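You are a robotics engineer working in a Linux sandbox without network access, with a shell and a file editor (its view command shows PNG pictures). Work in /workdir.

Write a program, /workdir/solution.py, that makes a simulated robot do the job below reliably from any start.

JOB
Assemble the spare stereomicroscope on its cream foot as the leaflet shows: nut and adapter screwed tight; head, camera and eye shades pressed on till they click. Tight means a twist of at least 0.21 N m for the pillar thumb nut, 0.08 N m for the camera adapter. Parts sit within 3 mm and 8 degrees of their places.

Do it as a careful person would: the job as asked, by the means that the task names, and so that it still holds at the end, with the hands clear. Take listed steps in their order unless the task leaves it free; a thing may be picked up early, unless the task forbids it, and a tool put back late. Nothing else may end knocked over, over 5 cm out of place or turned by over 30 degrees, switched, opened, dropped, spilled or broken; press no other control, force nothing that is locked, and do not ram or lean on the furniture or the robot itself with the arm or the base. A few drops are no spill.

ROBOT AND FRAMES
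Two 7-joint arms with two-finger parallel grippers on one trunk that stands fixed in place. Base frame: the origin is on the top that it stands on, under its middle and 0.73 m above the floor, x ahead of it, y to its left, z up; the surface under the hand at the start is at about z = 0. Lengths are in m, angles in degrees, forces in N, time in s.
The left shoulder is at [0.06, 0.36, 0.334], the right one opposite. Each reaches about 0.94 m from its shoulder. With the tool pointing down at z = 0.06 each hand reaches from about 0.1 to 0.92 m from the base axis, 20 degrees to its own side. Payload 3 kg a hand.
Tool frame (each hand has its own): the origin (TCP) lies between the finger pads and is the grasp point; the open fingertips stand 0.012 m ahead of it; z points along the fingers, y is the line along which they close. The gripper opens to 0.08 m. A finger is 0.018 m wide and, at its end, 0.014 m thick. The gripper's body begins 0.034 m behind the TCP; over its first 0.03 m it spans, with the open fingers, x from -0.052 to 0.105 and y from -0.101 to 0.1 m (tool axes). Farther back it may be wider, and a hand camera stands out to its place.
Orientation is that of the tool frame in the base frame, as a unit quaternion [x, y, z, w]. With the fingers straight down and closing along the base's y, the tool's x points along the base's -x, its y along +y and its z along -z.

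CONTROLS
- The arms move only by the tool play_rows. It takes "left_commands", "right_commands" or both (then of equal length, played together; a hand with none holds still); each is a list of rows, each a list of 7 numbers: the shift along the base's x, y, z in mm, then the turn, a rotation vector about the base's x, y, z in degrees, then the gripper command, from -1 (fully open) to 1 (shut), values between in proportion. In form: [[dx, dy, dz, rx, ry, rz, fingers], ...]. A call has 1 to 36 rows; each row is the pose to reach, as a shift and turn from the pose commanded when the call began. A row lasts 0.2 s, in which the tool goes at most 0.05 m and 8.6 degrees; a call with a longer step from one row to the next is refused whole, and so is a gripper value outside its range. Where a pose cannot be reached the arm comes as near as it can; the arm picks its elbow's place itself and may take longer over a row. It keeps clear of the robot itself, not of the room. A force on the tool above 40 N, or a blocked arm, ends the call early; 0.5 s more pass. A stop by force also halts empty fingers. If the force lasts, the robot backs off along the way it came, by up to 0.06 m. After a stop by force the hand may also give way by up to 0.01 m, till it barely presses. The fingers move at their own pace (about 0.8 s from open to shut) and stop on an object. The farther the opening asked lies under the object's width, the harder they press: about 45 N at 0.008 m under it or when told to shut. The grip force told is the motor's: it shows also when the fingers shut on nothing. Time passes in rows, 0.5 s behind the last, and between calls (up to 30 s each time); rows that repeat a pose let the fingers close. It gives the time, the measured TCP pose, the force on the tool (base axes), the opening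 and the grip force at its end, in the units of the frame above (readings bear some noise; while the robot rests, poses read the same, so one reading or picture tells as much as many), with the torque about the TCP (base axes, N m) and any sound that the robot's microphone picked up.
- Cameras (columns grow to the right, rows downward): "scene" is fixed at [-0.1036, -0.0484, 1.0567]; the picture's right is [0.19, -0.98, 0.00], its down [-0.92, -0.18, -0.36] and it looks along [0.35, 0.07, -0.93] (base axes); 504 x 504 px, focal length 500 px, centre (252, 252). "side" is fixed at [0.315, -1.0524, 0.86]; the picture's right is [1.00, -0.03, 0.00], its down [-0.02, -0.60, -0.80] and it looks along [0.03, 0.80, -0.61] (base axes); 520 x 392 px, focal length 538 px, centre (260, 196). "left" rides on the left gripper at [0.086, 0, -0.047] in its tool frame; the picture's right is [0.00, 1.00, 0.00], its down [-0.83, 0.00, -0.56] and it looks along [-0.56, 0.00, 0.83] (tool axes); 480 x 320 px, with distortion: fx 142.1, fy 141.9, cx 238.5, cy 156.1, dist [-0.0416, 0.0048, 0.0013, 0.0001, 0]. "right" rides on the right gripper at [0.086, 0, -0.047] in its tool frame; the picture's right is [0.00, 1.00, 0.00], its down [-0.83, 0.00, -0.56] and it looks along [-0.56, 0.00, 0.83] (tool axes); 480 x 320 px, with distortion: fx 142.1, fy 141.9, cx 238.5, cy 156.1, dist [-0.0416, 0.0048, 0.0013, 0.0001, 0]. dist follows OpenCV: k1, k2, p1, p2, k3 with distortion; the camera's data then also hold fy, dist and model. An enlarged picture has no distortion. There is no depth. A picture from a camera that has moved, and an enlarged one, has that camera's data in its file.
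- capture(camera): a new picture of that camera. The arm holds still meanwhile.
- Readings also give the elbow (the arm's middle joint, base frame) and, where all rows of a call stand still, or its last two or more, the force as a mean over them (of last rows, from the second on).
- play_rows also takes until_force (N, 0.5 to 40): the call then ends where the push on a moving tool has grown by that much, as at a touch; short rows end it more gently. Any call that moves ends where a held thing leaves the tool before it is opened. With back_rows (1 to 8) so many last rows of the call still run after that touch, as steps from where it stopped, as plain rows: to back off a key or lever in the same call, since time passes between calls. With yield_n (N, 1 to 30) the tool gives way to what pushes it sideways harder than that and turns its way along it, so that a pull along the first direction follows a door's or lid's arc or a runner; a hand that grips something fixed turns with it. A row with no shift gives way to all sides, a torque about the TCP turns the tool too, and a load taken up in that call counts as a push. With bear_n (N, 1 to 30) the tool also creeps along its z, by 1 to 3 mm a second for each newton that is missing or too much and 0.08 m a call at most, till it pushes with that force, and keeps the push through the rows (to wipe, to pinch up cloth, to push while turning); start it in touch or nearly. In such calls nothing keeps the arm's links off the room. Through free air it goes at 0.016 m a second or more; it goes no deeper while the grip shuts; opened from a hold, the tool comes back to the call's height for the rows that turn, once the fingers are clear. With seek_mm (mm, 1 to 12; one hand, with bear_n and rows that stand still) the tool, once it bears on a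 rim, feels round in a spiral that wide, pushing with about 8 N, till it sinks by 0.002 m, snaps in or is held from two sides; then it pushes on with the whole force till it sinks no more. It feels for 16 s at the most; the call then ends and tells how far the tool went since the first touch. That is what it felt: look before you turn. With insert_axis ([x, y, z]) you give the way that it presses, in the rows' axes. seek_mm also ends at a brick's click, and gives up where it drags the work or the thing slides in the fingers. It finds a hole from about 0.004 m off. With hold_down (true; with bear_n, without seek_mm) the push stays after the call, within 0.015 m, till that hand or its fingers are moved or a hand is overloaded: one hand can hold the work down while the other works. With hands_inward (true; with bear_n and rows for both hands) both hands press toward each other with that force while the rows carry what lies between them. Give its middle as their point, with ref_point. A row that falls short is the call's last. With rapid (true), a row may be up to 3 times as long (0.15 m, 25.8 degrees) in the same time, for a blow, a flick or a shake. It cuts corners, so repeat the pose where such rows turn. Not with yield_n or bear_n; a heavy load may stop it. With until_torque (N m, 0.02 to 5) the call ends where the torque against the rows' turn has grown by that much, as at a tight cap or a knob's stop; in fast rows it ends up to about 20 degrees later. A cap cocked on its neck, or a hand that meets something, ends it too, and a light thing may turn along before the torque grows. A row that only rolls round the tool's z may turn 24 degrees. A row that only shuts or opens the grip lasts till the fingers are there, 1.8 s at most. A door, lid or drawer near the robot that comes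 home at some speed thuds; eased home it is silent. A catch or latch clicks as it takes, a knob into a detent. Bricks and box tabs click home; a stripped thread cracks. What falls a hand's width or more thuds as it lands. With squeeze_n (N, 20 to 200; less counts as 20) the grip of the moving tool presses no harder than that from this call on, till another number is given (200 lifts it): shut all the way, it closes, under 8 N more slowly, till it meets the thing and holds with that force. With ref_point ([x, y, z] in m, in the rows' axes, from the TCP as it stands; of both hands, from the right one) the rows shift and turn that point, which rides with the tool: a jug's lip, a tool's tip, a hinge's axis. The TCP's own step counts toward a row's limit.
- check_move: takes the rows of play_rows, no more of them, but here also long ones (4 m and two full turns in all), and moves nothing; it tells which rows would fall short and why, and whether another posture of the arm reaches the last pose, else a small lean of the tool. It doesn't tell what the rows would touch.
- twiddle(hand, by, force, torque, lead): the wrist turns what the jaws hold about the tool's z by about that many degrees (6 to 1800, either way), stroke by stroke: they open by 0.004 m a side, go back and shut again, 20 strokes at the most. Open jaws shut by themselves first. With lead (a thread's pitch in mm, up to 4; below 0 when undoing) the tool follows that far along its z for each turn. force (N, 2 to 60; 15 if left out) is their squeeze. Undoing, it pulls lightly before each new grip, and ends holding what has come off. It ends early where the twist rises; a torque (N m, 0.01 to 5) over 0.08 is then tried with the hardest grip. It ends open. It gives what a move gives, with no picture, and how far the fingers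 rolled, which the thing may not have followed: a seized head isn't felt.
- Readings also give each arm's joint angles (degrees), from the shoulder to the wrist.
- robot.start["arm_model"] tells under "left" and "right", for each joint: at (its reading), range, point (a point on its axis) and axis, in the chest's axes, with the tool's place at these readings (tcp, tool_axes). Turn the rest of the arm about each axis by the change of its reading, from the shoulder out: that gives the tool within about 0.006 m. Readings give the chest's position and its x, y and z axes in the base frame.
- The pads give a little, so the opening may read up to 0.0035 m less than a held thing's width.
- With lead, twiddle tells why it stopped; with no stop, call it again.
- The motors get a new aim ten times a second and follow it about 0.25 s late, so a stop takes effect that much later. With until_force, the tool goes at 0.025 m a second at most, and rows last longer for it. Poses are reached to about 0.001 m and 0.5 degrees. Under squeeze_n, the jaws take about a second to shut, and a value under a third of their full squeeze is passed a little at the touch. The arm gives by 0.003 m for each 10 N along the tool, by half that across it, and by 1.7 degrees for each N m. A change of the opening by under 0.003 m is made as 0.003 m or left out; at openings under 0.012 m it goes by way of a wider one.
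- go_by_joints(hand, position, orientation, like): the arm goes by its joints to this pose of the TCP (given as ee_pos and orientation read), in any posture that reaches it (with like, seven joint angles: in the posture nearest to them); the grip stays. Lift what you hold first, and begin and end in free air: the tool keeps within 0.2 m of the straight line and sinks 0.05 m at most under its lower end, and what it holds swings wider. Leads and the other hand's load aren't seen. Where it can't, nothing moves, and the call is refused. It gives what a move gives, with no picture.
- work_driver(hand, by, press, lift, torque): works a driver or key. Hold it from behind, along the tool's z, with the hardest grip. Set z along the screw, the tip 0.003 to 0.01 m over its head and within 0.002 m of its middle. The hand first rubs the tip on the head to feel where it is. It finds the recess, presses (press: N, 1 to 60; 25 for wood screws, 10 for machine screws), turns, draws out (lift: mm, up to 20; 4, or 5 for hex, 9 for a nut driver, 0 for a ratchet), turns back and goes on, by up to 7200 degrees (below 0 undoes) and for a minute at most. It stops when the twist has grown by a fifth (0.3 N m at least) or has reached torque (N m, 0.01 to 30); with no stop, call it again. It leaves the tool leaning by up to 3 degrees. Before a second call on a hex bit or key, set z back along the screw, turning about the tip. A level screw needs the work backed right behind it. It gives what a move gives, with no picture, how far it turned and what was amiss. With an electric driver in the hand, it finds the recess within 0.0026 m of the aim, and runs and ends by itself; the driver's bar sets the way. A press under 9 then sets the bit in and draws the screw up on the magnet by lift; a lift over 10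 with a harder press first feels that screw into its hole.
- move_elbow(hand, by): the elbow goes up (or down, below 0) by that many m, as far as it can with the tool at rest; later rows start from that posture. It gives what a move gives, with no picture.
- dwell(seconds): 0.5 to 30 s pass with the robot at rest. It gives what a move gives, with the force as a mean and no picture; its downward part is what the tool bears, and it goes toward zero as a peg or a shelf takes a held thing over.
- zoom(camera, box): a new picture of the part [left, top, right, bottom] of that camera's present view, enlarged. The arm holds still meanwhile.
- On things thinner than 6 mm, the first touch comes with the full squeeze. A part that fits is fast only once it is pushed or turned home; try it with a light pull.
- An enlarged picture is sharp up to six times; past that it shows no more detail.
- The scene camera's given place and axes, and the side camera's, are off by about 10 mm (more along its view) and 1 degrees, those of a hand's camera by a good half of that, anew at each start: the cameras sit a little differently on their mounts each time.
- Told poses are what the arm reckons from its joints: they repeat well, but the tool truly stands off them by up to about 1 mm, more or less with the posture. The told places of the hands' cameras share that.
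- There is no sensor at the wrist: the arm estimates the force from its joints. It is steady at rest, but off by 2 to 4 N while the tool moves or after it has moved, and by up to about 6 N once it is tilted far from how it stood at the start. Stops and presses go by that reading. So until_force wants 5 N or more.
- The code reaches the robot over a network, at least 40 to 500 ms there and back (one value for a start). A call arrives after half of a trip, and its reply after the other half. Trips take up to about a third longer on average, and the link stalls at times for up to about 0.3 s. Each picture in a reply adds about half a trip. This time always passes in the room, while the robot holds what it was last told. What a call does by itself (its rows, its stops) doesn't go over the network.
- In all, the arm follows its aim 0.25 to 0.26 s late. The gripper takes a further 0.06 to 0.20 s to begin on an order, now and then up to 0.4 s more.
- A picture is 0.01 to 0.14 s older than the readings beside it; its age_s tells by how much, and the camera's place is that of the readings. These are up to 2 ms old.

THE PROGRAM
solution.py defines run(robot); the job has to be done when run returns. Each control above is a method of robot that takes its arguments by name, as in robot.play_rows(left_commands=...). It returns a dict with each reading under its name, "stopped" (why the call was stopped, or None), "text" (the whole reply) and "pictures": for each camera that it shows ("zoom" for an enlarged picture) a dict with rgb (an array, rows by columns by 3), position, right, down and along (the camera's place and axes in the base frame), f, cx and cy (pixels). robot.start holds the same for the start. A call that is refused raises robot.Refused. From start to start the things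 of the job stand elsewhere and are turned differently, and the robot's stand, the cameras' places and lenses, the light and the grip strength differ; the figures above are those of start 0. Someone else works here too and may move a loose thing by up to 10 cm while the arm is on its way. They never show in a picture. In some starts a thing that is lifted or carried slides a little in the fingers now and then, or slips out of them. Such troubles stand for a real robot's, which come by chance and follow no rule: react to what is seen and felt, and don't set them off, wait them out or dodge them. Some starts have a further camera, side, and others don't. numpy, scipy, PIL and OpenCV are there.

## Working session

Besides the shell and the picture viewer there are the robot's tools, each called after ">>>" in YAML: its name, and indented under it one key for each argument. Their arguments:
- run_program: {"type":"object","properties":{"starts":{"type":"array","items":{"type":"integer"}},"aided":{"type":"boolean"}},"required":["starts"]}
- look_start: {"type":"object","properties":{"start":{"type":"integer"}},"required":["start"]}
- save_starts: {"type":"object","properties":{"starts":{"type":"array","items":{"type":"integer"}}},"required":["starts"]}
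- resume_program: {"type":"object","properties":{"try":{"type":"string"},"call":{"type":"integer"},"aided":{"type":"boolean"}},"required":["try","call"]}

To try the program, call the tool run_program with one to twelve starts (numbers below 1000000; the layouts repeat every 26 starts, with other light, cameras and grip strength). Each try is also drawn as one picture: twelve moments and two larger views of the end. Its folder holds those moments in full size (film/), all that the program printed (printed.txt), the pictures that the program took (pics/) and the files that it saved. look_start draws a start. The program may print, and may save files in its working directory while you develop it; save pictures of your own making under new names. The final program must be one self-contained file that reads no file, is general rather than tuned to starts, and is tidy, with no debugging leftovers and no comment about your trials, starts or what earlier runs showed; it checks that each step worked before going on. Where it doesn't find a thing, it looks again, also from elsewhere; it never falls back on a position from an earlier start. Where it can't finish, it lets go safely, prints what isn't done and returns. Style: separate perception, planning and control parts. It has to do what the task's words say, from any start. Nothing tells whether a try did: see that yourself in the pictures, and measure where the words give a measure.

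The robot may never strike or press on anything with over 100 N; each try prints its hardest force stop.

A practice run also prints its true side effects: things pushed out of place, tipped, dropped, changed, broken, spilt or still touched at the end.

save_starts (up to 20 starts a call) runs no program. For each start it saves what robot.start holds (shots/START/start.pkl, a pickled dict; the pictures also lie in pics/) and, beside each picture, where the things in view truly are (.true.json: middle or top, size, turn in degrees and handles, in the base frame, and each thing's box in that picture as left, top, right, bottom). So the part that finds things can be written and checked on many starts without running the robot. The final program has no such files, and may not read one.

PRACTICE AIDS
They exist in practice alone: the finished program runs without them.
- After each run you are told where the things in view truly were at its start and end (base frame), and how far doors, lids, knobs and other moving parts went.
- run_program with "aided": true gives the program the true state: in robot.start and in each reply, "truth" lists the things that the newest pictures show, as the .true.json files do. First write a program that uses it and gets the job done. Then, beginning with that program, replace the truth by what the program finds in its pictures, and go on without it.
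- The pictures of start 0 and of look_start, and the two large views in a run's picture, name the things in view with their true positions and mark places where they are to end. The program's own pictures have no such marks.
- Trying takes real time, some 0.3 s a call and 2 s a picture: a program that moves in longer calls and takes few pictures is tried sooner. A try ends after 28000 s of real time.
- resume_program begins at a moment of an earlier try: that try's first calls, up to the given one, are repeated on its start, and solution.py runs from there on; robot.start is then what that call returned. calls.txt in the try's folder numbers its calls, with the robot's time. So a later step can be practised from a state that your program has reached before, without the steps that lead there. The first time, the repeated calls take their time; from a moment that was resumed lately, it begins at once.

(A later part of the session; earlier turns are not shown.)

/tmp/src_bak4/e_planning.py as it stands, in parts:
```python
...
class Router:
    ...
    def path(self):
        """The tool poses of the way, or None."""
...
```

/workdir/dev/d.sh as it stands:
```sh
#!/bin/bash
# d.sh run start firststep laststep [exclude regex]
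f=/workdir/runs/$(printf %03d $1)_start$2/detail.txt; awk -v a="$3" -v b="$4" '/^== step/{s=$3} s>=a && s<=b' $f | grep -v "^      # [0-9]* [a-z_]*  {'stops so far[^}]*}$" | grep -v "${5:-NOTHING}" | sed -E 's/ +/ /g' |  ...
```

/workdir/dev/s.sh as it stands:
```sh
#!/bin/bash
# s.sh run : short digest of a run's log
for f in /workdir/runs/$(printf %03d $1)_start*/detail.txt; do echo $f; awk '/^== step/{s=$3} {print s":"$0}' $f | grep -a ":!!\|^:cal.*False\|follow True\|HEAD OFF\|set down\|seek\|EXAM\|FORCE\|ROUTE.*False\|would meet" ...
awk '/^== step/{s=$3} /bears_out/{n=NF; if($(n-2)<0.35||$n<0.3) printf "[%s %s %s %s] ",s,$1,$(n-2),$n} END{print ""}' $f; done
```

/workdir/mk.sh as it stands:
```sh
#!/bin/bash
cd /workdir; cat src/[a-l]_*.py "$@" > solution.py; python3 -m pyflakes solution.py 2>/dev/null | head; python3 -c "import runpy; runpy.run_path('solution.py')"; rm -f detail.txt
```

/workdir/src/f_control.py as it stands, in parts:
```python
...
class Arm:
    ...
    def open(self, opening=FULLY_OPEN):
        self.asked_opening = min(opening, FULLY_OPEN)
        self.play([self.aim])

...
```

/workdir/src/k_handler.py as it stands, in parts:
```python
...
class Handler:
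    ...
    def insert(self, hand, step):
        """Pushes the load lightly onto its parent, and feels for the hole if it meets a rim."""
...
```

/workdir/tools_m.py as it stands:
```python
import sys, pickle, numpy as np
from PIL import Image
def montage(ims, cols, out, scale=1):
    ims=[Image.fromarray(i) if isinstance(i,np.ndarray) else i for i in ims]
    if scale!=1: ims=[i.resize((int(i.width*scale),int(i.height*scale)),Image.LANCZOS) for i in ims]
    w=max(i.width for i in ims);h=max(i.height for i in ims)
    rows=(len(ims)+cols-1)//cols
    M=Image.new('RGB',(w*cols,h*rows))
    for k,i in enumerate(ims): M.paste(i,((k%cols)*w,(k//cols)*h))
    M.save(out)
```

```bash
cd /workdir && W=170 dev/s.sh 56; W=200 dev/d.sh 56 14 0 2 | grep -v "find_fitted\|find_assembly\|find_load" | head -70
```

```text
/workdir/runs/056_start14/detail.txt
0: set down left [ 280. -220. 0. 0. 0. 0.]
1: set down right [ 266.1 -220. 0. 0. 0. 0. ]
2: set down left [ 266.1 -220. 0. 0. 0. 0. ]
2:!! stage clip: the left arm : the held thing left the tool; 
2: EXAM stage clip [54, 55, 56] up [-0. -0. 1.] [ 278. -228. 9.]
2:!! stage clip: the stage clip sits 2 mm high and 10 degrees off
3: seek 392 [-1.2 0.5 18.5 -1.9 -2.1 -0.3] [1.8 0.5 3.7]
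6: seek 512 [ 0.2 0.9 -2.5 0. -0.2 -0.5] [1.4 2.7 1. ]
7: seek 542 [-0.9 0. -2.3 0.1 -0.5 -0. ] [ 0.1 -0.7 0.9]
10:!! zoom ring: the left arm : the held thing left the tool; 
10: EXAM zoom ring [131, 132] up [0. 0. 1.] [ 148. -151. 10.]
12: set down left [300.5 0. 14.1 0. -90. 0. ]
16:!! eye shade: the eye shade is not where it was
16: EXAM eye shade [187, 188, 189] up [ 0. -0. 1.] [469. -83. 8.]
17:HEAD OFFSET [1.2 2.6 0. 0. 0. 1.9]
17:HEAD OFFSET [0.4 0.4 0. 0. 0. 0.6]
17:!! The microscope is assembled.
[12 v150 0.34 0.95] [16 v180 0.02 0.01] 
 miss 5 0.5
 miss 6 0.5
cal right True [ 0.4 1.9 10.1 -0.2 -0.2 -0.2] [317.3 204.3 0. -0. -0. 88.5]
 miss 5 0.5
cal left True [ 1.5 1. -13.2 -0.2 -0.3 -0.1] [317.2 203.8 0. -0. -0. 88.5]
loose 18 [('zoom ring', 148, -154), ('stage clip', 145, 461), ('stage clip', 222, 367), ('stop collar', 350, 500), ('focus wheel', 313, 621), ('binocular head', 332, 56), ('camera', 96, -75), ('eye sh
== step 0 stage disc call 111 t 143.7 foot [317.2 203.8 88.5] head 0.0
 pick left [ 34. 479. 4.] up 1.00 grip [ 7. 0. 18.2 0. 54. 0. ] cost 9.0 5.0 0.3 [-87. -5. -8. 169. -5. 70. -1.] [55. 48. 1. 83. 42. 87. 39.]
 ROUTE left True [-81. -5. -15. 168. -6. 71. -0.] [-87. -5. -8. 169. -5. 70. -1.]
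 v23 find_loose stage disc [-0.4 0. 0.1 0. -0. 0. ] 0.99 
 v23 bears_out stage disc [ 0. -0. 0.1 0. -0. 0. ] 0.99 col 0.93
 v24 find_loose stage disc [ 0.1 -0.2 0.3 -0. -0. 0. ] 0.99 
 v24 bears_out stage disc [ 0. -0.1 0.3 0. -0. 0. ] 0.98 col 0.85
 feel 120 8 free [-0.5 0.1 0.1 0.3 0.2 0.4] [ 2.8 -0.5 1. ]
 closed 121 54.1 35.8
 set down left [ 280. -220. 0. 0. 0. 0.]
 LOAD 25 stage disc [ 0. -0.2 -0.1 0. -0. 0. ] truth-est [-1.2 0.7 -1.7]
 feel 133 6 HALT [-425.2 52.5 -15.6 -0.2 -0. -88.5] [ 1.5 -0.8 2.4]
 feel 134 6 HALT [-425.1 52.6 -15.6 -0.1 -0. -88.6] [0.9 0.3 3. ]
 pick left [ 280. -220. 4.] up 1.00 grip [ 0. 0. 17.2 0. 15. 0. ] cost 1.8 0.1 0.9 [ 64. 32. 3. 106. 16. 49. 55.] [ 87. -1. -57. 160. -9. 35. -9.]
 v26 find_loose stage disc [-0.6 0.2 -0.2 -0. 0. -0. ] 0.96 
 v26 bears_out stage disc [ 0.1 -0. -0.2 -0. -0. -0. ] 0.96 col 0.96
 v27 find_loose stage disc [ 0.2 0.2 -0.2 -0. -0. -0. ] 0.96 
 v27 bears_out stage disc [ 0.1 0. -0.1 0. -0.1 0. ] 0.97 col 0.95
 feel 143 8 free [-0.3 -0. 0.5 -0.3 0.3 -0. ] [ 1.3 0.8 -0.2]
 closed 144 54.4 35.5
 ROUTE left True [ 65. -1. -35. 160. -8. 35. -10.] [ 87. -1. -57. 160. -9. 35. -9.]
 LOAD 28 stage disc [-0. -0.3 0. 0. -0.1 0. ] truth-est [-0.3 0.8 -1.1]
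 LOAD 30 stage disc [-0. -0.3 -0. -0. 0. -0. ] truth-est [-0.6 0.7 -0.9]
 feel 159 7 HALT [ 0.5 0.3 1.9 0.3 -0.4 0.1] [1.1 1. 0.9]
 feel 160 7 HALT [ 0.5 0.2 1.8 0.2 -0.4 0.2] [0.6 1. 0.3]
 v32 find_on_seat stage disc [ 0. 0.2 -0.1 0.2 0.2 -0. ] 0.93 
 v32 bears_out stage disc [-0. 0. 0. -0. 0. 0.] 0.93 col 0.88
 ON SEAT stage disc [ 0.5 0.2 -0.1 0.2 0.2 -0. ]
== step 1 stage clip call 163 t 252.2 foot [316.3 203.7 88.5] head 0.0
 pick right [222. 367. 9.] up 1.00 grip [ 1.8 0. 20.4 0. 40. 0. ] cost 9.8 4.6 0.2 [67. 65. 4. 49. 32. 86. 57.] [ 14. -4. 7. 161. 26. 60. 15.]
 v33 find_loose stage clip [-0.9 1.5 0. -0. -0. 0.8] 0.61 
 v33 bears_out stage clip [ 0. 0. 0. -0. -0. 0.] 0.61 col 0.87
 v34 find_loose stage clip [ 0.3 0. -0.1 -0. 0. -0.1] 0.71 
 v34 bears_out stage clip [ 0.1 -0. -0.2 0. -0. -0. ] 0.82 col 0.86
 feel 177 8 free [ 0.7 0.2 -0.1 0.1 -0.3 -0.2] [-1. 1.5 -2. ]
 closed 178 15.7 35.9
 set down right [ 266.1 -220. 0. 0. 0. 0. ]
 ROUTE right True [ 21. -4. -0. 161. 26. 60. 15.] [ 14. -4. 7. 161. 26. 60. 15.]
 LOAD 35 stage clip [-0.2 0.5 -0.1 -0. 0.1 -0.1] truth-est [ 0.1 -0.7 -0.9]
 feel 186 6 HALT [470.7 63. -18.1 -0.2 -0.5 91.3] [-0.9 0.4 -1.4]
 feel 187 6 HALT [470.8 62.9 -18.1 -0.3 -0.3 91.4] [-0.8 0.1 -0.9]
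 pick left [ 280. -220. 9.] up 1.00 grip [ 0. 0. 21. -9.8 12.8 74.5] cost 4.2 1.7 0.7 [ 70. 26. -1. 120. 26. 27. 107.] [ 19. -7. 2. 165. 2. 38. 3.]
 v36 find_loose stage clip [-0.3 -1.9 -0. -0. -0. -0.7] 0.65 
 v36 bears_out stage clip [ 0. 0. -0. -0. -0. -0.] 0.64 col 0.79
 v37 find_loose stage clip [-0.1 0. 0. 0. -0. -0.1] 0.66 
 v37 bears_out stage clip [ 0. 0.1 -0.1 0. -0. -0. ] 0.68 col 0.71
 feel 200 8 free [ 0.2 0.4 -0.2 0.2 -0. 0. ] [2. 0.3 0.7]
 closed 201 16.0 36.3
 LOAD 38 stage clip [-1.2 0. 0.7 -0.1 1.6 -0. ] truth-est [-0.9 1. -1.7]
 LOAD 40 stage clip [-1.2 0. 0.6 0. 1.4 -0.1] truth-est [-0.4 1.1 -0.6]
 feel 214 7 HALT [ 0.2 0.4 -0.5 -0. -0.1 -0.1] [1.3 0.6 1.9]
 feel 215 7 HALT [ 0.1 0.4 -0.4 -0. -0.1 -0.1] [2.7 0.9 0.2]
 v42 find_on_seat stage clip [ 0.3 -0. -0.1 0. -0. -0. ] 0.58 
 v42 bears_out stage clip [ 0. -0. -0. -0. -0. -0.] 0.58 col 0.98
 ON SEAT stage clip [ 0.8 -0. -0.1 0. -0. -0. ]
== step 2 stage clip call 218 t 361.6 foot [316.7 204.4 88.5] head 0.0
 pick left [145. 461. 9.] up 1.00 grip [11.5 0. 18.5 0. 50. 0. ] cost 13.4 5.6 0.1 [-54. 9. -4. 157. 5. 65. 1.] [53. 45. 6. 88. 37. 81. 41.]
 v43 find_loose stage clip [-0.7 -0.1 -0. 0. 0. -0.1] 0.71 
 v43 bears_out stage clip [-0. -0. -0. 0. 0. -0.] 0.71 col 0.91
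 v44 find_loose stage clip [-0.2 -0.4 -0. -0. -0. 0.5] 0.72 
 v44 bears_out stage clip [-0. 0. 0.2 -0.1 -0. 0.1] 0.81 col 0.96
 feel 227 8 free [ 0.1 -0.7 0. -0. 0.1 -0. ] [1.8 0.6 1.7]
 closed 228 15.4 35.6
 set down left [ 266.1 -220. 0. 0. 0. 0. ]
```

View /workdir/runs/056_start14/film.png

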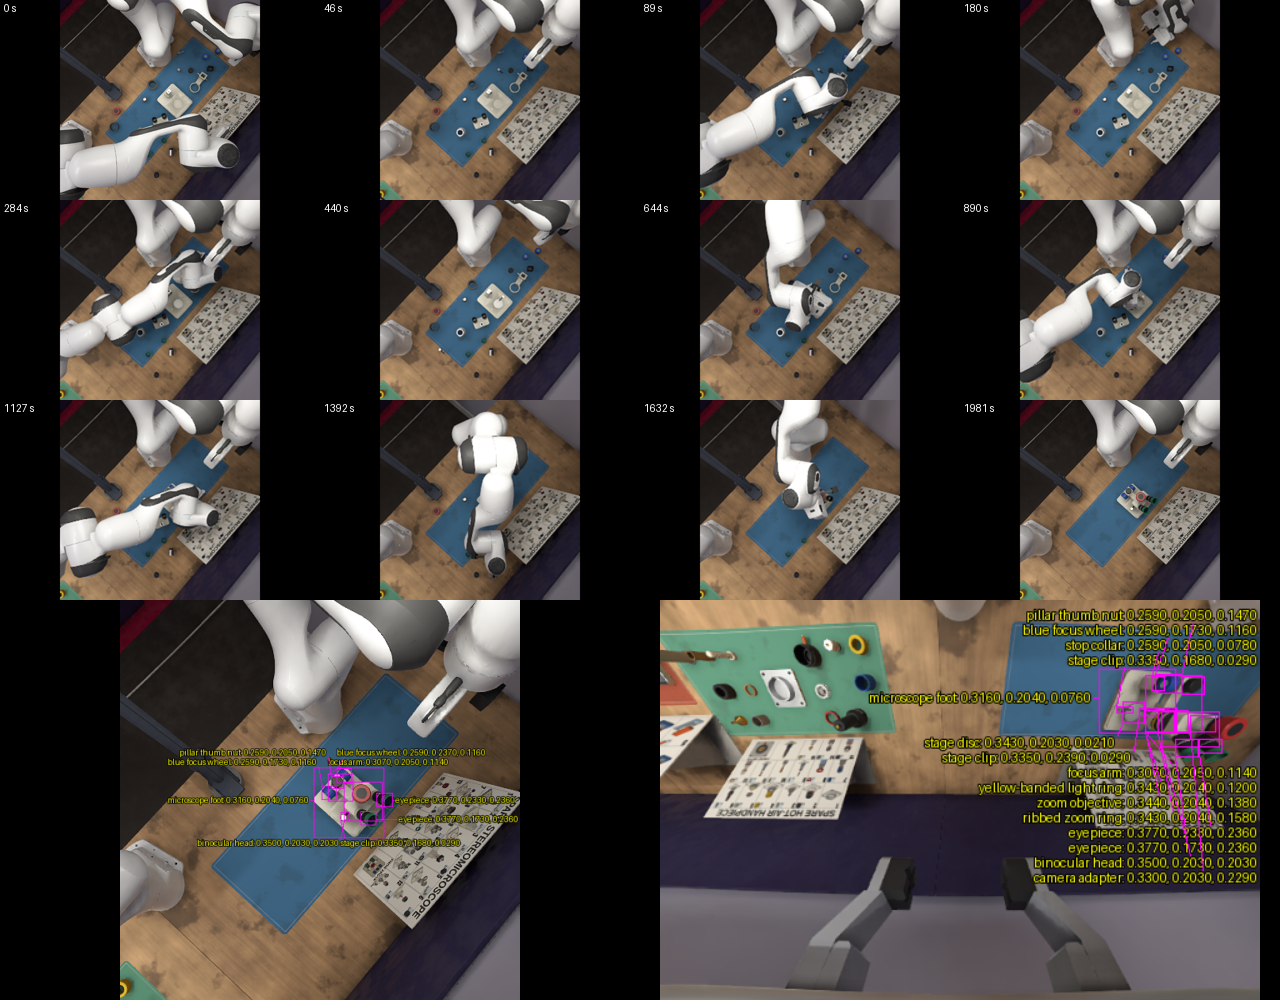

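```bash
cd /workdir && cat runs/052_start16/printed.txt | cut -c1-250; grep -n -i "force" runs/052_start16/calls.txt | grep -v "until_force\|'force'" | head; head -5 runs/052_start16/calls.txt | cut -c1-200; cat src/f_control.py
```

```text
focus arm: the right arm was held up: stopped in row 4 (right hand): the held thing left the tool; the commanded pose is now the measured one
eyepiece: the left arm was held up: stopped in row 7 (left hand): the held thing left the tool; the commanded pose is now the measured one
The microscope is assembled.
1 1.6 s play_rows
2 3.1 s play_rows
3 5.5 s play_rows
4 6.7 s go_by_joints
5 10.3 s play_rows
# ======================================================================================
# Control: one arm with its gripper
# ======================================================================================

FULLY_OPEN = 0.08


class Link:
    """Passes calls to the robot, keeps its newest readings and counts the clicks that it hears."""

    def __init__(self, robot):
        self.robot, self.reading, self.clicks = robot, robot.start, 0

    def call(self, name, **arguments):
        try:
            reply = getattr(self.robot, name)(**arguments)
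        except self.robot.Refused as refusal:
            raise Trouble(f"{name} was refused: {refusal}") from refusal
        if "left_ee_pos" in reply:
            self.reading = reply
        self.clicks += any(sound in str(reply.get("heard")) for sound in ("snap", "click"))
        return reply


class Arm:
    """Moves one arm by rows and keeps track of the pose that it was last told."""

    def __init__(self, link, hand):
        self.link, self.hand = link, hand
        self.kinematics = Kinematics(hand, link.robot.start)
        self.aim = self.pose
        self.asked_opening = FULLY_OPEN

    def read(self, name):
        return np.array(self.link.reading[f"{self.hand}_{name}"], float)

    @property
    def pose(self):
        pose = shift(*self.read("ee_pos"))
        pose[:3, :3] = Rotation.from_quat(self.read("orientation")).as_matrix()
        return pose

    @property
    def posture(self):
        return self.read("joint angles")

    @property
    def opening(self):
        return float(self.read("width"))

    @property
    def force(self):
        return self.read("wrist_force")

    def play(self, path, **options):
        """Plays up to 36 poses as rows. Returns the reply, with "halt": why it ended early, or None."""
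        fingers = 1 - 2 * self.asked_opening / FULLY_OPEN
        rows = [[*(pose - self.aim)[:3, 3] / MM, *rotation_between(self.aim, pose), fingers] for pose in path]
        reply = self.link.call("play_rows", **{f"{self.hand}_commands": np.round(rows, 4).tolist()}, **options)
        reply["halt"] = reply["stopped"] or next((key for key in reply if "out of reach" in key), None)
        if "bear_n" in options or "yield_n" in options or (reply["halt"] and "until_force" not in options):
            self.aim = self.pose
        elif reply["halt"]:
            self.aim = min(fine_path([self.aim, *path], 0.2 * MM), key=lambda pose: gap(pose, self.pose))
        else:
            self.aim = path[-1]
        return reply

    def follow(self, path, **options):
        """Goes along a path of any length; raises Trouble if it is held up."""
        path = fine_path([self.aim, *path], 0.048, 8.4)[1:]
        for chunk in np.array_split(np.array(path), (len(path) + 35) // 36):
            halt = self.play(list(chunk), **options)["halt"]
            if halt:
                raise Surprise(f"the {self.hand} arm was held up: {halt}")

    def move(self, pose, step=0.03, **options):
        self.follow(fine_path([self.aim, pose], step, 7.0)[1:], **options)

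    def steered(self, pose):
        """The aim that takes the tool to a pose if it goes on lagging behind its aim as it does now."""
        aim = turn(*rotation_between(self.pose, self.aim)) @ pose
        aim[:3, 3] = pose[:3, 3] + (self.aim - self.pose)[:3, 3]
        return aim

    def take_posture(self, posture):
        """Swings the elbow round to a posture that holds the tool where it is."""
        if np.abs(posture - self.posture).max() > 4:
            reply = self.link.call("go_by_joints", hand=self.hand, position=self.aim[:3, 3].tolist(), like=posture.tolist(),
                                   orientation=Rotation.from_matrix(self.aim[:3, :3]).as_quat().tolist())
            if reply["stopped"]:
                self.aim = self.pose
                raise Surprise(f"the {self.hand} arm was held up: {reply['stopped']}")

    def feel(self, pose, force, step=0.003):
        """Goes slowly toward a pose till the push has grown by `force`. Returns the reply."""
        aim = self.steered(pose)
        return self.play(fine_path([self.aim, aim], max(step, gap(self.aim, aim) / 35))[1:], until_force=force)

    def touch(self, pose, force, step=0.003):
        """Feels toward a pose till it is reached or a second stop at the same place shows something in the way."""
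        for attempt in range(5):
            before = self.pose
            if not self.feel(pose, force, step)["halt"] or (attempt and gap(before, self.pose) < 1.5 * MM):
                return

    def seek(self, way, force=8):
        """Bears along a direction and feels round for the hole."""
        self.play([self.aim] * 2, bear_n=force, seek_mm=3, insert_axis=way.tolist())

    def unwind(self, pose, back):
        """Goes to the place and the axis of a pose, and rolls the last joint to so many degrees short of its middle."""
        roll, now = -back - self.kinematics.roll(self.posture), heading(inverse(pose) @ self.aim)
        self.follow([pose @ turn(z=now + share * roll) for share in (0, 0.5, 1)])

    def twiddle(self, degrees, torque, pitch):
        """Screws down what lies between the jaws, by so many degrees at most. Tells whether the torque was reached."""
        reply = self.link.call("twiddle", hand=self.hand, by=degrees, force=25, torque=torque, lead=pitch)
        self.aim, self.asked_opening = self.pose, self.opening
        return "torque asked for" in (reply["stopped"] or "")

    def open(self, opening=FULLY_OPEN):
        self.asked_opening = min(opening, FULLY_OPEN)
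        self.play([self.aim])

    def close(self):
        self.asked_opening = 0.0
        self.play([self.aim] * 3, squeeze_n=60)

    def grasps(self, width):
        return -4.5 * MM < self.opening - width < 2 * MM
```

```bash
cd /workdir && cat /tmp/final_v1.py dev/log.py > solution.py && python3 -c "import runpy; runpy.run_path('solution.py')"; rm -f detail.txt
```

```text
(no output)
```

>>> run_program:
  starts: [16]
  aided: true

```text
start 16: the program ran to its end; ended at 1415 s after 718 calls; force stops 0; side effects: none; picture: runs/057_start16/film.png
truly, at the start (base frame, m): microscope foot middle [0.311, -0.007, 0.076], turned 91.0 degrees; stage disc middle [0.144, 0.24, 0.005], turned 13.0 degrees; stage clip middle [0.278, 0.25, 0.009], turned 37.0 degrees; stage clip middle [0.357, 0.262, 0.009], turned -109.0 degrees; stop collar middle [0.434, -0.162, 0.012], turned -71.0 degrees; focus arm middle [0.308, 0.164, 0.024], turned -81.0 degrees; blue focus wheel middle [0.523, 0.305, 0.01], turned 177.0 degrees; blue focus wheel middle [0.308, 0.332, 0.01], turned 149.0 degrees; yellow-banded light ring middle [0.18, -0.263, 0.018], turned 172.0 degrees; zoom objective middle [0.119, 0.016, 0.044], turned 58.0 degrees; ribbed zoom ring middle [0.269, -0.356, 0.01], turned -133.0 degrees; eyepiece middle [0.291, -0.266, 0.025], turned 78.0 degrees; eyepiece middle [0.423, -0.244, 0.025], turned -42.0 degrees; pillar thumb nut middle [0.208, 0.355, 0.01], turned -40.0 degrees; binocular head middle [0.291, -0.166, 0.035], turned -63.0 degrees; camera adapter middle [0.458, -0.031, 0.015], turned 39.0 degrees
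truly, at the end (base frame, m): microscope foot middle [0.311, -0.007, 0.076], turned 90.0 degrees; stage disc middle [0.338, -0.006, 0.021], turned 103.0 degrees; stage clip middle [0.33, -0.043, 0.029], turned 90.0 degrees; stage clip middle [0.329, 0.03, 0.029], turned -90.0 degrees; stop collar middle [0.254, -0.007, 0.078], turned 91.0 degrees; focus arm middle [0.302, -0.006, 0.114], turned 91.0 degrees; blue focus wheel middle [0.253, 0.025, 0.116], turned -179.0 degrees; blue focus wheel middle [0.254, -0.039, 0.116], turned -179.0 degrees; yellow-banded light ring middle [0.338, -0.005, 0.12], turned 139.0 degrees; zoom objective middle [0.338, -0.006, 0.138], turned -62.0 degrees; ribbed zoom ring middle [0.339, -0.006, 0.158], turned -148.0 degrees; eyepiece middle [0.372, -0.035, 0.236], turned 74.0 degrees; eyepiece middle [0.371, 0.024, 0.236], turned 151.0 degrees; pillar thumb nut middle [0.254, -0.007, 0.147], turned -58.0 degrees; binocular head middle [0.345, -0.006, 0.203], turned 91.0 degrees; camera adapter middle [0.325, -0.006, 0.229], turned -10.0 degrees
The microscope is assembled.
calls 718 t 1414.6 cpu 113
```

```bash
cd /workdir && ./mk.sh && cp solution.py /tmp/final_v2.py && wc -l solution.py && awk 'length>124' solution.py | head
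```

```text
2809 solution.py
                if any(self.mover.visit(hand, [self.cameras[hand].aimed(part.centre, distance + more, bearing + aside, *tilts)
```

>>> run_program:
  starts: [17,18,19,20]

```text
start 17: the program ran to its end; ended at 1655 s after 819 calls; force stops 0; side effects: none; picture: runs/058_start17/film.png
truly, at the start (base frame, m): microscope foot middle [0.341, -0.05, 0.076], turned -89.0 degrees; stage disc middle [0.192, 0.027, 0.005], turned 95.0 degrees; stage clip middle [0.117, 0.018, 0.009], turned 120.0 degrees; stage clip middle [0.295, 0.184, 0.009], turned -137.0 degrees; stop collar middle [0.347, 0.085, 0.012], turned -147.0 degrees; focus arm middle [0.369, 0.282, 0.024], turned -87.0 degrees; blue focus wheel middle [0.282, 0.116, 0.01], turned 136.0 degrees; blue focus wheel middle [0.082, 0.176, 0.01], turned -162.0 degrees; yellow-banded light ring middle [0.192, -0.118, 0.018], turned -51.0 degrees; zoom objective middle [0.253, -0.472, 0.044], turned -161.0 degrees; ribbed zoom ring middle [0.22, -0.353, 0.01], turned 21.0 degrees; eyepiece middle [0.201, -0.039, 0.025], turned -21.0 degrees; eyepiece middle [0.394, -0.28, 0.025], turned 19.0 degrees; pillar thumb nut middle [0.225, 0.254, 0.01], turned -76.0 degrees; binocular head middle [0.296, -0.246, 0.035], turned -74.0 degrees; camera adapter middle [0.409, -0.169, 0.015], turned 84.0 degrees
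truly, at the end (base frame, m): microscope foot middle [0.342, -0.05, 0.076], turned -89.0 degrees; stage disc middle [0.315, -0.05, 0.021], turned 160.0 degrees; stage clip middle [0.322, -0.014, 0.029], turned -91.0 degrees; stage clip middle [0.323, -0.086, 0.029], turned 91.0 degrees; stop collar middle [0.399, -0.049, 0.078], turned -90.0 degrees; focus arm middle [0.351, -0.049, 0.114], turned -90.0 degrees; blue focus wheel middle [0.399, -0.082, 0.116], turned 0.0 degrees; blue focus wheel middle [0.399, -0.017, 0.116], turned 180.0 degrees; yellow-banded light ring middle [0.314, -0.05, 0.12], turned 23.0 degrees; zoom objective middle [0.314, -0.049, 0.138], turned 127.0 degrees; ribbed zoom ring middle [0.314, -0.049, 0.158], turned 136.0 degrees; eyepiece middle [0.28, -0.019, 0.236], turned -52.0 degrees; eyepiece middle [0.28, -0.079, 0.236], turned -73.0 degrees; pillar thumb nut middle [0.399, -0.049, 0.147], turned 84.0 degrees; binocular head middle [0.307, -0.049, 0.203], turned -90.0 degrees; camera adapter middle [0.327, -0.049, 0.229], turned 151.0 degrees
stage disc: the stage disc is not where it was
The microscope is assembled.

start 18: the program ran to its end; ended at 1574 s after 844 calls; force stops 0; side effects: none; picture: runs/058_start18/film.png
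truly, at the start (base frame, m): microscope foot middle [0.33, 0.167, 0.076], turned -86.0 degrees; stage disc middle [0.181, 0.435, 0.005], turned 163.0 degrees; stage clip middle [0.364, 0.537, 0.009], turned -122.0 degrees; stage clip middle [0.199, 0.346, 0.009], turned -153.0 degrees; stop collar middle [0.37, 0.419, 0.012], turned 170.0 degrees; focus arm middle [0.426, 0.658, 0.024], turned -83.0 degrees; blue focus wheel middle [0.44, 0.384, 0.01], turned -70.0 degrees; yellow-banded light ring middle [0.299, 0.338, 0.018], turned 90.0 degrees; zoom objective middle [0.271, -0.101, 0.044], turned 58.0 degrees; ribbed zoom ring middle [0.513, -0.237, 0.01], turned -58.0 degrees; eyepiece middle [0.092, 0.163, 0.025], turned -160.0 degrees; eyepiece middle [0.198, 0.099, 0.025], turned 97.0 degrees; pillar thumb nut middle [0.294, 0.494, 0.01], turned 2.0 degrees; binocular head middle [0.401, -0.001, 0.035], turned -71.0 degrees; camera adapter middle [0.258, -0.016, 0.015], turned 29.0 degrees; red camera module middle [0.177, -0.226, 0.017], turned -27.0 degrees
truly, at the end (base frame, m): microscope foot middle [0.331, 0.166, 0.076], turned -86.0 degrees; stage disc middle [0.304, 0.165, 0.021], turned 1.0 degrees; stage clip middle [0.314, 0.129, 0.029], turned 93.0 degrees; stage clip middle [0.309, 0.201, 0.029], turned -86.0 degrees; stop collar middle [0.387, 0.17, 0.078], turned 94.0 degrees; focus arm middle [0.34, 0.167, 0.114], turned -86.0 degrees; blue focus wheel middle [0.39, 0.138, 0.116], turned -176.0 degrees; blue focus wheel middle [0.385, 0.203, 0.116], turned -176.0 degrees; yellow-banded light ring middle [0.303, 0.164, 0.12], turned -153.0 degrees; zoom objective middle [0.303, 0.164, 0.138], turned -17.0 degrees; ribbed zoom ring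 middle [0.303, 0.164, 0.158], turned -132.0 degrees; eyepiece middle [0.268, 0.192, 0.236], turned -109.0 degrees; eyepiece middle [0.271, 0.132, 0.236], turned 140.0 degrees; pillar thumb nut middle [0.388, 0.17, 0.147], turned 161.0 degrees; binocular head middle [0.296, 0.164, 0.203], turned -87.0 degrees; camera adapter middle [0.316, 0.165, 0.229], turned -162.0 degrees
pillar thumb nut: the pillar thumb nut is not where it was
The microscope is assembled.

start 19: the program ran to its end; ended at 1854 s after 780 calls; force stops 0; side effects: none; picture: runs/058_start19/film.png
truly, at the start (base frame, m): microscope foot middle [0.343, -0.046, 0.076], turned -89.0 degrees; stage disc middle [0.179, -0.03, 0.005], turned -53.0 degrees; stage clip middle [0.493, 0.018, 0.009], turned 83.0 degrees; stage clip middle [0.363, 0.143, 0.009], turned 3.0 degrees; stop collar middle [0.442, 0.165, 0.012], turned -44.0 degrees; focus arm middle [0.271, 0.406, 0.024], turned -178.0 degrees; blue focus wheel middle [0.141, 0.069, 0.01], turned 142.0 degrees; blue focus wheel middle [0.326, 0.201, 0.01], turned 128.0 degrees; yellow-banded light ring middle [0.261, 0.11, 0.018], turned 132.0 degrees; zoom objective middle [0.193, -0.163, 0.044], turned -102.0 degrees; ribbed zoom ring middle [0.206, -0.382, 0.01], turned -62.0 degrees; eyepiece middle [0.456, -0.401, 0.025], turned 111.0 degrees; eyepiece middle [0.418, -0.195, 0.025], turned -160.0 degrees; pillar thumb nut middle [0.423, 0.101, 0.01], turned -109.0 degrees; binocular head middle [0.379, -0.308, 0.035], turned 73.0 degrees; camera adapter middle [0.344, -0.186, 0.015], turned 111.0 degrees
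truly, at the end (base frame, m): microscope foot middle [0.343, -0.046, 0.076], turned -89.0 degrees; stage disc middle [0.317, -0.047, 0.021], turned 142.0 degrees; stage clip middle [0.324, -0.01, 0.029], turned -90.0 degrees; stage clip middle [0.325, -0.082, 0.029], turned 91.0 degrees; stop collar middle [0.4, -0.045, 0.078], turned -90.0 degrees; focus arm middle [0.352, -0.045, 0.114], turned -90.0 degrees; blue focus wheel middle [0.401, -0.013, 0.116], turned 0.0 degrees; blue focus wheel middle [0.4, -0.078, 0.116], turned 180.0 degrees; yellow-banded light ring middle [0.316, -0.045, 0.12], turned 89.0 degrees; zoom objective middle [0.316, -0.045, 0.138], turned -25.0 degrees; ribbed zoom ring middle [0.315, -0.045, 0.158], turned 104.0 degrees; eyepiece middle [0.283, -0.076, 0.236], turned -156.0 degrees; eyepiece middle [0.282, -0.016, 0.236], turned -125.0 degrees; pillar thumb nut middle [0.4, -0.045, 0.147], turned 63.0 degrees; binocular head middle [0.309, -0.045, 0.203], turned -89.0 degrees; camera adapter middle [0.329, -0.045, 0.229], turned -148.0 degrees
The microscope is assembled.

start 20: the program ran to its end; ended at 3332 s after 2026 calls; force stops 1, the hardest at 40 N; side effects: none; picture: runs/058_start20/film.png
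truly, at the start (base frame, m): microscope foot middle [0.334, 0.201, 0.076], turned 159.0 degrees; stage disc middle [0.202, 0.032, 0.005], turned -31.0 degrees; stage clip middle [0.204, 0.367, 0.009], turned -24.0 degrees; stage clip middle [0.193, 0.113, 0.009], turned 22.0 degrees; stop collar middle [0.286, 0.478, 0.012], turned 158.0 degrees; focus arm middle [0.38, 0.491, 0.024], turned 176.0 degrees; blue focus wheel middle [0.348, 0.369, 0.01], turned 155.0 degrees; blue focus wheel middle [0.475, 0.483, 0.01], turned 54.0 degrees; yellow-banded light ring middle [0.462, -0.284, 0.018], turned 40.0 degrees; zoom objective middle [0.349, -0.168, 0.044], turned 169.0 degrees; ribbed zoom ring middle [0.623, -0.073, 0.01], turned 95.0 degrees; eyepiece middle [0.292, 0.022, 0.025], turned -7.0 degrees; eyepiece middle [0.387, -0.076, 0.025], turned 60.0 degrees; pillar thumb nut middle [0.125, 0.472, 0.01], turned 114.0 degrees; binocular head middle [0.402, 0.023, 0.035], turned -3.0 degrees; camera adapter middle [0.465, -0.073, 0.015], turned -164.0 degrees
truly, at the end (base frame, m): microscope foot middle [0.334, 0.201, 0.076], turned 159.0 degrees; stage disc middle [0.342, 0.227, 0.021], turned -66.0 degrees; stage clip middle [0.374, 0.206, 0.029], turned 159.0 degrees; stage clip middle [0.306, 0.231, 0.029], turned -21.0 degrees; stop collar middle [0.313, 0.148, 0.078], turned -21.0 degrees; focus arm middle [0.33, 0.193, 0.114], turned 159.0 degrees; blue focus wheel middle [0.283, 0.159, 0.116], turned 69.0 degrees; blue focus wheel middle [0.285, 0.422, 0.01], turned 64.0 degrees; yellow-banded light ring middle [0.462, -0.284, 0.018], turned 40.0 degrees; zoom objective middle [0.349, -0.168, 0.044], turned 169.0 degrees; ribbed zoom ring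 middle [0.623, -0.073, 0.01], turned 95.0 degrees; eyepiece middle [0.292, 0.022, 0.025], turned -7.0 degrees; eyepiece middle [0.387, -0.076, 0.025], turned 60.0 degrees; pillar thumb nut middle [0.313, 0.148, 0.147], turned -28.0 degrees; binocular head middle [0.402, 0.023, 0.035], turned -3.0 degrees; camera adapter middle [0.465, -0.073, 0.015], turned -164.0 degrees
stage clip: no hand can bring the stage clip to its seat
stage clip: no hand can bring the stage clip to its seat
stage clip: no hand can bring the stage clip to its seat
stage clip: no hand can bring the stage clip to its seat
stage clip: no hand can bring the stage clip to its seat
stage clip: no hand can bring the stage clip to its seat
stage clip: the stage clip sits -0 mm high and 34 degrees off
stage clip: the stage clip sits -1 mm high and 14 degrees off
stop collar: the stop collar sits 3 mm high and 0 degrees off
stop collar: the stop collar sits 4 mm high and 0 degrees off
focus arm: the fingers closed to 41 mm, which does not fit the focus arm
focus wheel: the left arm was held up: left hand out of reach, approached as far as the arm can
focus wheel: the left arm was held up: left hand out of reach, approached as far as the arm can
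focus wheel: the focus wheel has rolled away
focus wheel: the focus wheel gets no nearer to its seat
focus wheel: no hand can bring the focus wheel to its seat
focus wheel: no hand can bring the focus wheel to its seat
focus wheel: no hand can bring the focus wheel to its seat
focus wheel: no hand can bring the focus wheel to its seat
focus wheel: no hand can bring the focus wheel to its seat
focus wheel: no hand can bring the focus wheel to its seat
focus wheel: no hand can bring the focus wheel to its seat
focus wheel: no hand can bring the focus wheel to its seat
focus wheel: no hand can bring the focus wheel to its seat
focus wheel: no hand can bring the focus wheel to its seat
Stopped: the focus wheel could not be fitted. Not fitted: focus wheel, light ring, zoom objective, zoom ring, binocular head, camera adapter, camera, eyepiece, eyepiece, eye shade, eye shade.
```

View /workdir/runs/058_start20/film.png

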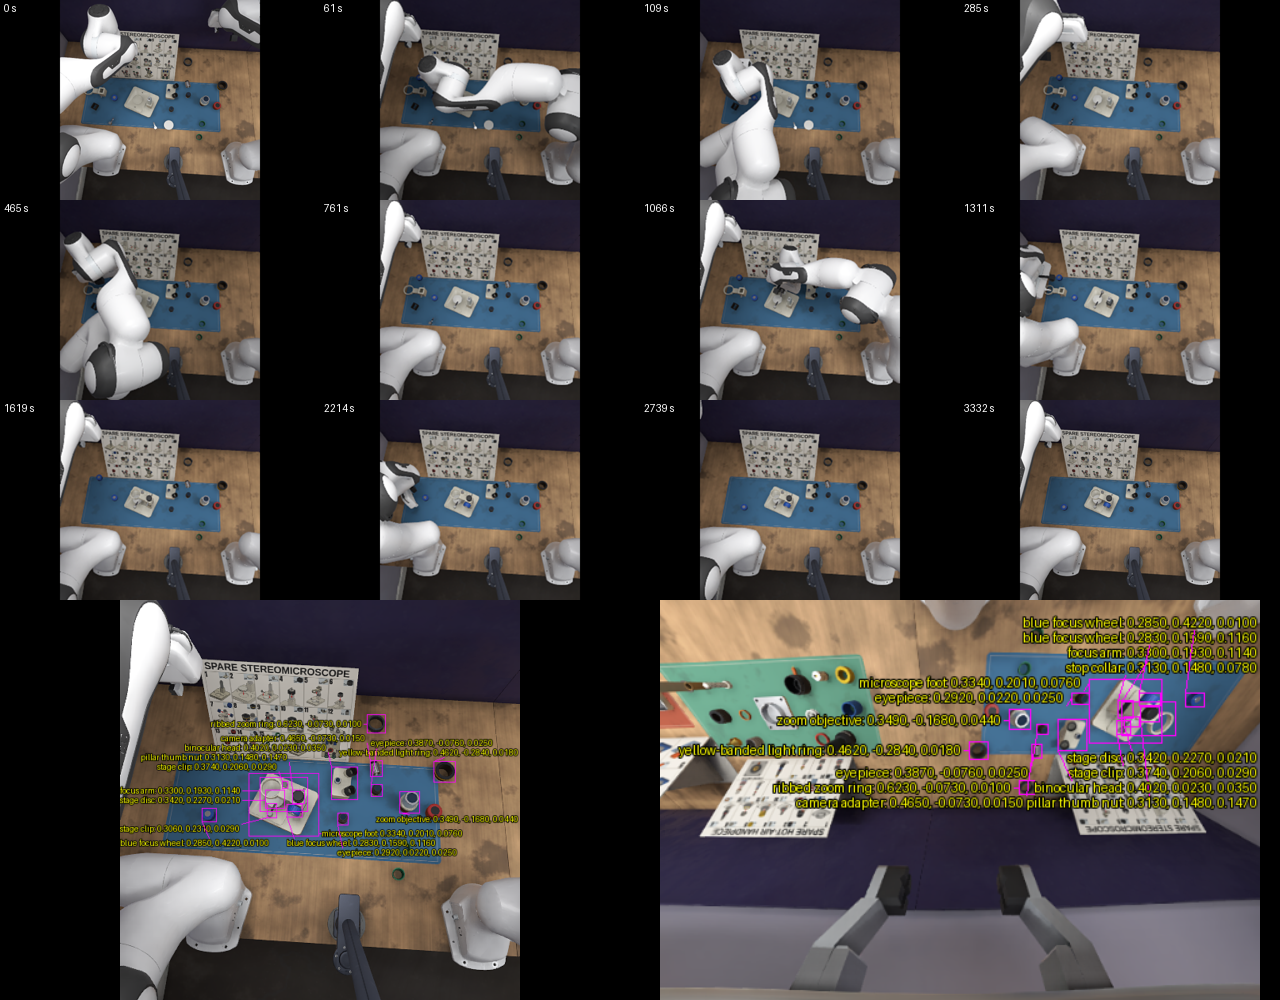

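```bash
cd /workdir; cat dev/addlay.py; ls runs/058_start20 runs/058_start20/film; ls runs/058_start20/pics | wc -l; du -sh runs; df -h . | tail -1
```

```text
# addlay.py layout rundir [name:x:y:yaw ...]
exec(open('/workdir/dev/show.py').read().split("if __name__")[0])
LAY=pickle.load(open('dev/layouts.pkl','rb'))
if isinstance(LAY,list): LAY=dict(enumerate(LAY))
S=pickle.load(open(sys.argv[2]+'/state.pkl','rb')); loose=list(S['loose'])
for a in sys.argv[3:]:
    k,x,y,w=a.split(':'); loose.append((k,shift(float(x),float(y))@turn(z=float(w))@KN[k].usual_rest))
LAY[int(sys.argv[1])]=dict(top=S['top'],easel=S['fixtures'][1][1],foot=S['fitted'][0][1],loose=loose); print(len(loose))
pickle.dump(LAY,open('dev/layouts.pkl','wb'))
runs/058_start20:
calls.txt
film
film.png
pics
printed.txt
solution.py

runs/058_start20/film:
00_0s.png
01_61s.png
02_109s.png
03_285s.png
04_465s.png
05_761s.png
06_1066s.png
07_1311s.png
08_1619s.png
09_2214s.png
10_2739s.png
11_3332s.png
1562
4.9G	runs
/dev/vda        252G  6.4G   75G   8% /
```

```bash
cd /workdir && printf '\nJob.run=lambda s: s.prepare()\n' > dev/prep.py && ./mk.sh dev/log.py dev/prep.py
```

```text
(no output)
```

>>> run_program:
  starts: [20]
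  aided: true

```text
start 20: the program ran to its end; ended at 138 s after 118 calls; force stops 0; side effects: none; picture: runs/059_start20/film.png
truly, at the start (base frame, m): microscope foot middle [0.334, 0.201, 0.076], turned 159.0 degrees; stage disc middle [0.202, 0.032, 0.005], turned -31.0 degrees; stage clip middle [0.204, 0.367, 0.009], turned -24.0 degrees; stage clip middle [0.193, 0.113, 0.009], turned 22.0 degrees; stop collar middle [0.286, 0.478, 0.012], turned 158.0 degrees; focus arm middle [0.38, 0.491, 0.024], turned 176.0 degrees; blue focus wheel middle [0.348, 0.369, 0.01], turned 155.0 degrees; blue focus wheel middle [0.475, 0.483, 0.01], turned 54.0 degrees; yellow-banded light ring middle [0.462, -0.284, 0.018], turned 40.0 degrees; zoom objective middle [0.349, -0.168, 0.044], turned 169.0 degrees; ribbed zoom ring middle [0.623, -0.073, 0.01], turned 95.0 degrees; eyepiece middle [0.292, 0.022, 0.025], turned -7.0 degrees; eyepiece middle [0.387, -0.076, 0.025], turned 60.0 degrees; pillar thumb nut middle [0.125, 0.472, 0.01], turned 114.0 degrees; binocular head middle [0.402, 0.023, 0.035], turned -3.0 degrees; camera adapter middle [0.465, -0.073, 0.015], turned -164.0 degrees
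truly, at the end (base frame, m): microscope foot middle [0.334, 0.201, 0.076], turned 159.0 degrees; stage disc middle [0.202, 0.032, 0.005], turned -31.0 degrees; stage clip middle [0.204, 0.367, 0.009], turned -24.0 degrees; stage clip middle [0.193, 0.113, 0.009], turned 22.0 degrees; stop collar middle [0.286, 0.478, 0.012], turned 158.0 degrees; focus arm middle [0.38, 0.491, 0.024], turned 176.0 degrees; blue focus wheel middle [0.348, 0.369, 0.01], turned 155.0 degrees; blue focus wheel middle [0.475, 0.483, 0.01], turned 54.0 degrees; yellow-banded light ring middle [0.462, -0.284, 0.018], turned 40.0 degrees; zoom objective middle [0.349, -0.168, 0.044], turned 169.0 degrees; ribbed zoom ring middle [0.623, -0.073, 0.01], turned 95.0 degrees; eyepiece middle [0.292, 0.022, 0.025], turned -7.0 degrees; eyepiece middle [0.387, -0.076, 0.025], turned 60.0 degrees; pillar thumb nut middle [0.125, 0.472, 0.01], turned 114.0 degrees; binocular head middle [0.402, 0.023, 0.035], turned -3.0 degrees; camera adapter middle [0.465, -0.073, 0.015], turned -164.0 degrees
calls 118 t 138.3 cpu 41
```

```bash
cd /workdir && export OMP_NUM_THREADS=1 OPENBLAS_NUM_THREADS=1; grep -a "^loose" runs/059_start20/detail.txt | cut -c1-700; python3 dev/addlay.py 20 runs/059_start20; V=1 timeout 550 python3 dev/sim.py 20 2>&1 | cut -c1-220 | tail -40
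```

```text
loose 18 [('stage disc', 201, 31), ('zoom ring', 622, -74), ('eye shade', 219, -162), ('stage clip', 192, 112), ('camera', 332, -249), ('light ring', 461, -284), ('stop collar', 285, 478), ('zoom objective', 348, -169), ('binocular head', 401, 22), ('focus wheel', 347, 368), ('eye shade', 142, -144), ('camera adapter', 464, -73), ('stage clip', 204, 367), ('focus wheel', 473, 482), ('focus arm', 379, 489), ('pillar thumb nut', 124, 472), ('eyepiece', 386, -76), ('eyepiece', 291, 21)] missing [] top [-0.05 -0.61  0.73  0.74] easel [array([484.2, 221.1,  -0.3])]
18
  pick stage disc right [201.  31.   4.] grip [ 0.   0.  17.2  0.  15.   0. ] cost 1.3 0.1 0.5 [ 79.   5.  -6. 150. -28.  32. -53.] [ 66.  40.   1.  93. -14.  57. -39.]
  pick stage clip right [192. 112.   9.] grip [   0.     0.    16.5   23.5   -0.  -178.5] cost 2.0 0.3 1.0 [ 76.  11.  -1. 144. -37.  19. -93.] [ 44.  39.  30. 103. -44.  52. -59.]
stage clip: no hand can bring the stage clip to its seat
  pick stage clip right [192. 112.   9.] grip [   0.     0.    16.5   23.5   -0.  -178.5] cost 1.2 0.3 0.1 [ 76.  11.  -1. 144. -37.  19. -93.] [ 55.  36.   3. 101.  18.  48.  65.]
  pick stop collar left [285. 478.  12.] grip [  0.    0.   26.  -32.9  32.9  85.6] cost 5.6 1.9 1.6 [-36.  -2.  -4. 158.  21.  64.  13.] [ 58. -15.  -1. 151. -34.  75. -35.]
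  pick focus arm left [379. 489.  24.] grip [   0.     0.    48.    23.5   -0.  -178.5] cost 1.9 0.1 0.1 [-16. -10.   3. 160.  -6.  45. -13.] [ 39. -25.  -2. 153.   4.  66.  15.]
  pick pillar thumb nut left [124. 472.   9.] grip [ 0.   0.  16.5  0.  51.   0. ] cost 6.7 4.1 0.0 [-67.  10.  24. 157. -14.  65.   1.] [ 54.   5. -15. 131.   3.  96.   1.]
  pick focus wheel left [473. 482.  10.] grip [ 0.  0. 18.  0. 30.  0.] cost 6.9 0.1 5.4 [-22.  13.  -2. 137.  29.  54.  29.] [ 93.  23.  10. 166. -68.  91.  99.]
focus wheel: the focus wheel gets no nearer to its seat
focus wheel: the focus wheel gets no nearer to its seat
focus wheel: the focus wheel gets no nearer to its seat
  pick light ring right [ 461. -284.   17.] grip [ 0.  0. 37.  0.  0.  0.] cost 0.5 0.0 0.5 [ 18.  -1.  -8. 155.  -0.  26.  11.] [  61.   24.    3.  102.   -2.   54. -139.]
  pick zoom objective right [ 348. -169.   44.] grip [ 0.  0. 77.  0.  0.  0.] cost 1.2 1.0 0.2 [ 32. -18.   1. 165.   1.  33.   3.] [ 64.  21.   0.  99.  -0.  60. -95.]
  pick zoom ring right [622. -74.  10.] grip [ 0.  0. 18.  0.  0.  0.] cost 2.1 1.6 0.5 [ 27.  30.  -0. 109.   0.  40.  57.] [ 64.  22.   0. 100.  -0.  59. -95.]
  pick binocular head right [401.  22.  34.] grip [ 0.  0. 40.  0.  0.  0.] cost 0.5 0.1 0.4 [ 52.  13.  -3. 134.   1.  33.  51.] [ 64.  20.   0.  98.  -0.  61. -95.]
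  pick camera adapter left [464. -73.  14.] grip [ 3.9  0.  22.   0.  75.   0. ] cost 4.8 0.8 0.2 [  38.   29.    7.  111.   13.   49. -131.] [ 68. -18.  -4. 157. -59.  97. -35.]
camera adapter: no hand can steady the head
camera adapter: no hand can steady the head
camera adapter: no hand can steady the head
  pick camera left [ 332. -249.   17.] grip [ 0.  0. 26.  0.  0.  0.] cost 0.9 0.2 0.7 [ 68.  35.  -2. 100.   2.  45.  65.] [ 28. -44.  -1. 157.  -0.  67.   7.]
  pick eyepiece left [386. -76.  25.] grip [ 0.  0. 37.  0.  0.  0.] cost 1.2 0.1 1.1 [ 54.  17.  -1. 129.   0.  35.  53.] [-24. -41.  15. 157.  34.  83.  15.]
  pick eyepiece left [291.  21.  25.] grip [ 0.  0. 37.  0.  0.  0.] cost 0.4 0.3 0.1 [ 67.  -1. -11. 155.  -0.  26. 101.] [ -2. -28.  -1. 150.  28.  73. -35.]
  pick eye shade left [ 219. -162.    9.] grip [ 0.  0. 16.  0.  0.  0.] cost 0.8 0.1 0.7 [ 73.  20.  -0. 128.   0.  32.  73.] [-24. -41.  14. 156.  33.  85. -15.]
  pick eye shade left [ 142. -144.    9.] grip [ 0.  0. 16.  0.  0.  0.] cost 1.5 1.2 0.3 [ 66.  16.  14. 135.  -7.  30.  11.] [ -2. -28.  -1. 149.  28.  74. -95.]
20 stageR1 stageR2 stageR1 stop L6 focusL2 pillaL7 focusL7 SHOVEl0 SHOVEl0 SHOVEl2 SHOVEl0 SHOVEl2 SHOVEl0 SHOVEl2 SHOVEl0 SHOVEl2 SHOVEl0 SHOVEl2 SHOVEl0 SHOVEl2 SHOVEl0 SHOVEl2 SHOVEl0 SHOVEl2 SHOVEl0 SHOVEl2 SHOVEl0 S
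```

```bash
cd /workdir && python3 - <<'E'
import sys; sys.path.insert(0,'.')
from tools_m import montage, Image
import numpy as np,glob
f=['runs/058_start20/film/00_0s.png','runs/058_start20/film/11_3332s.png']
montage([np.array(Image.open(x).convert('RGB').resize((800,800))) for x in f],2,'m.png')
E
```

```text
(no output)
```

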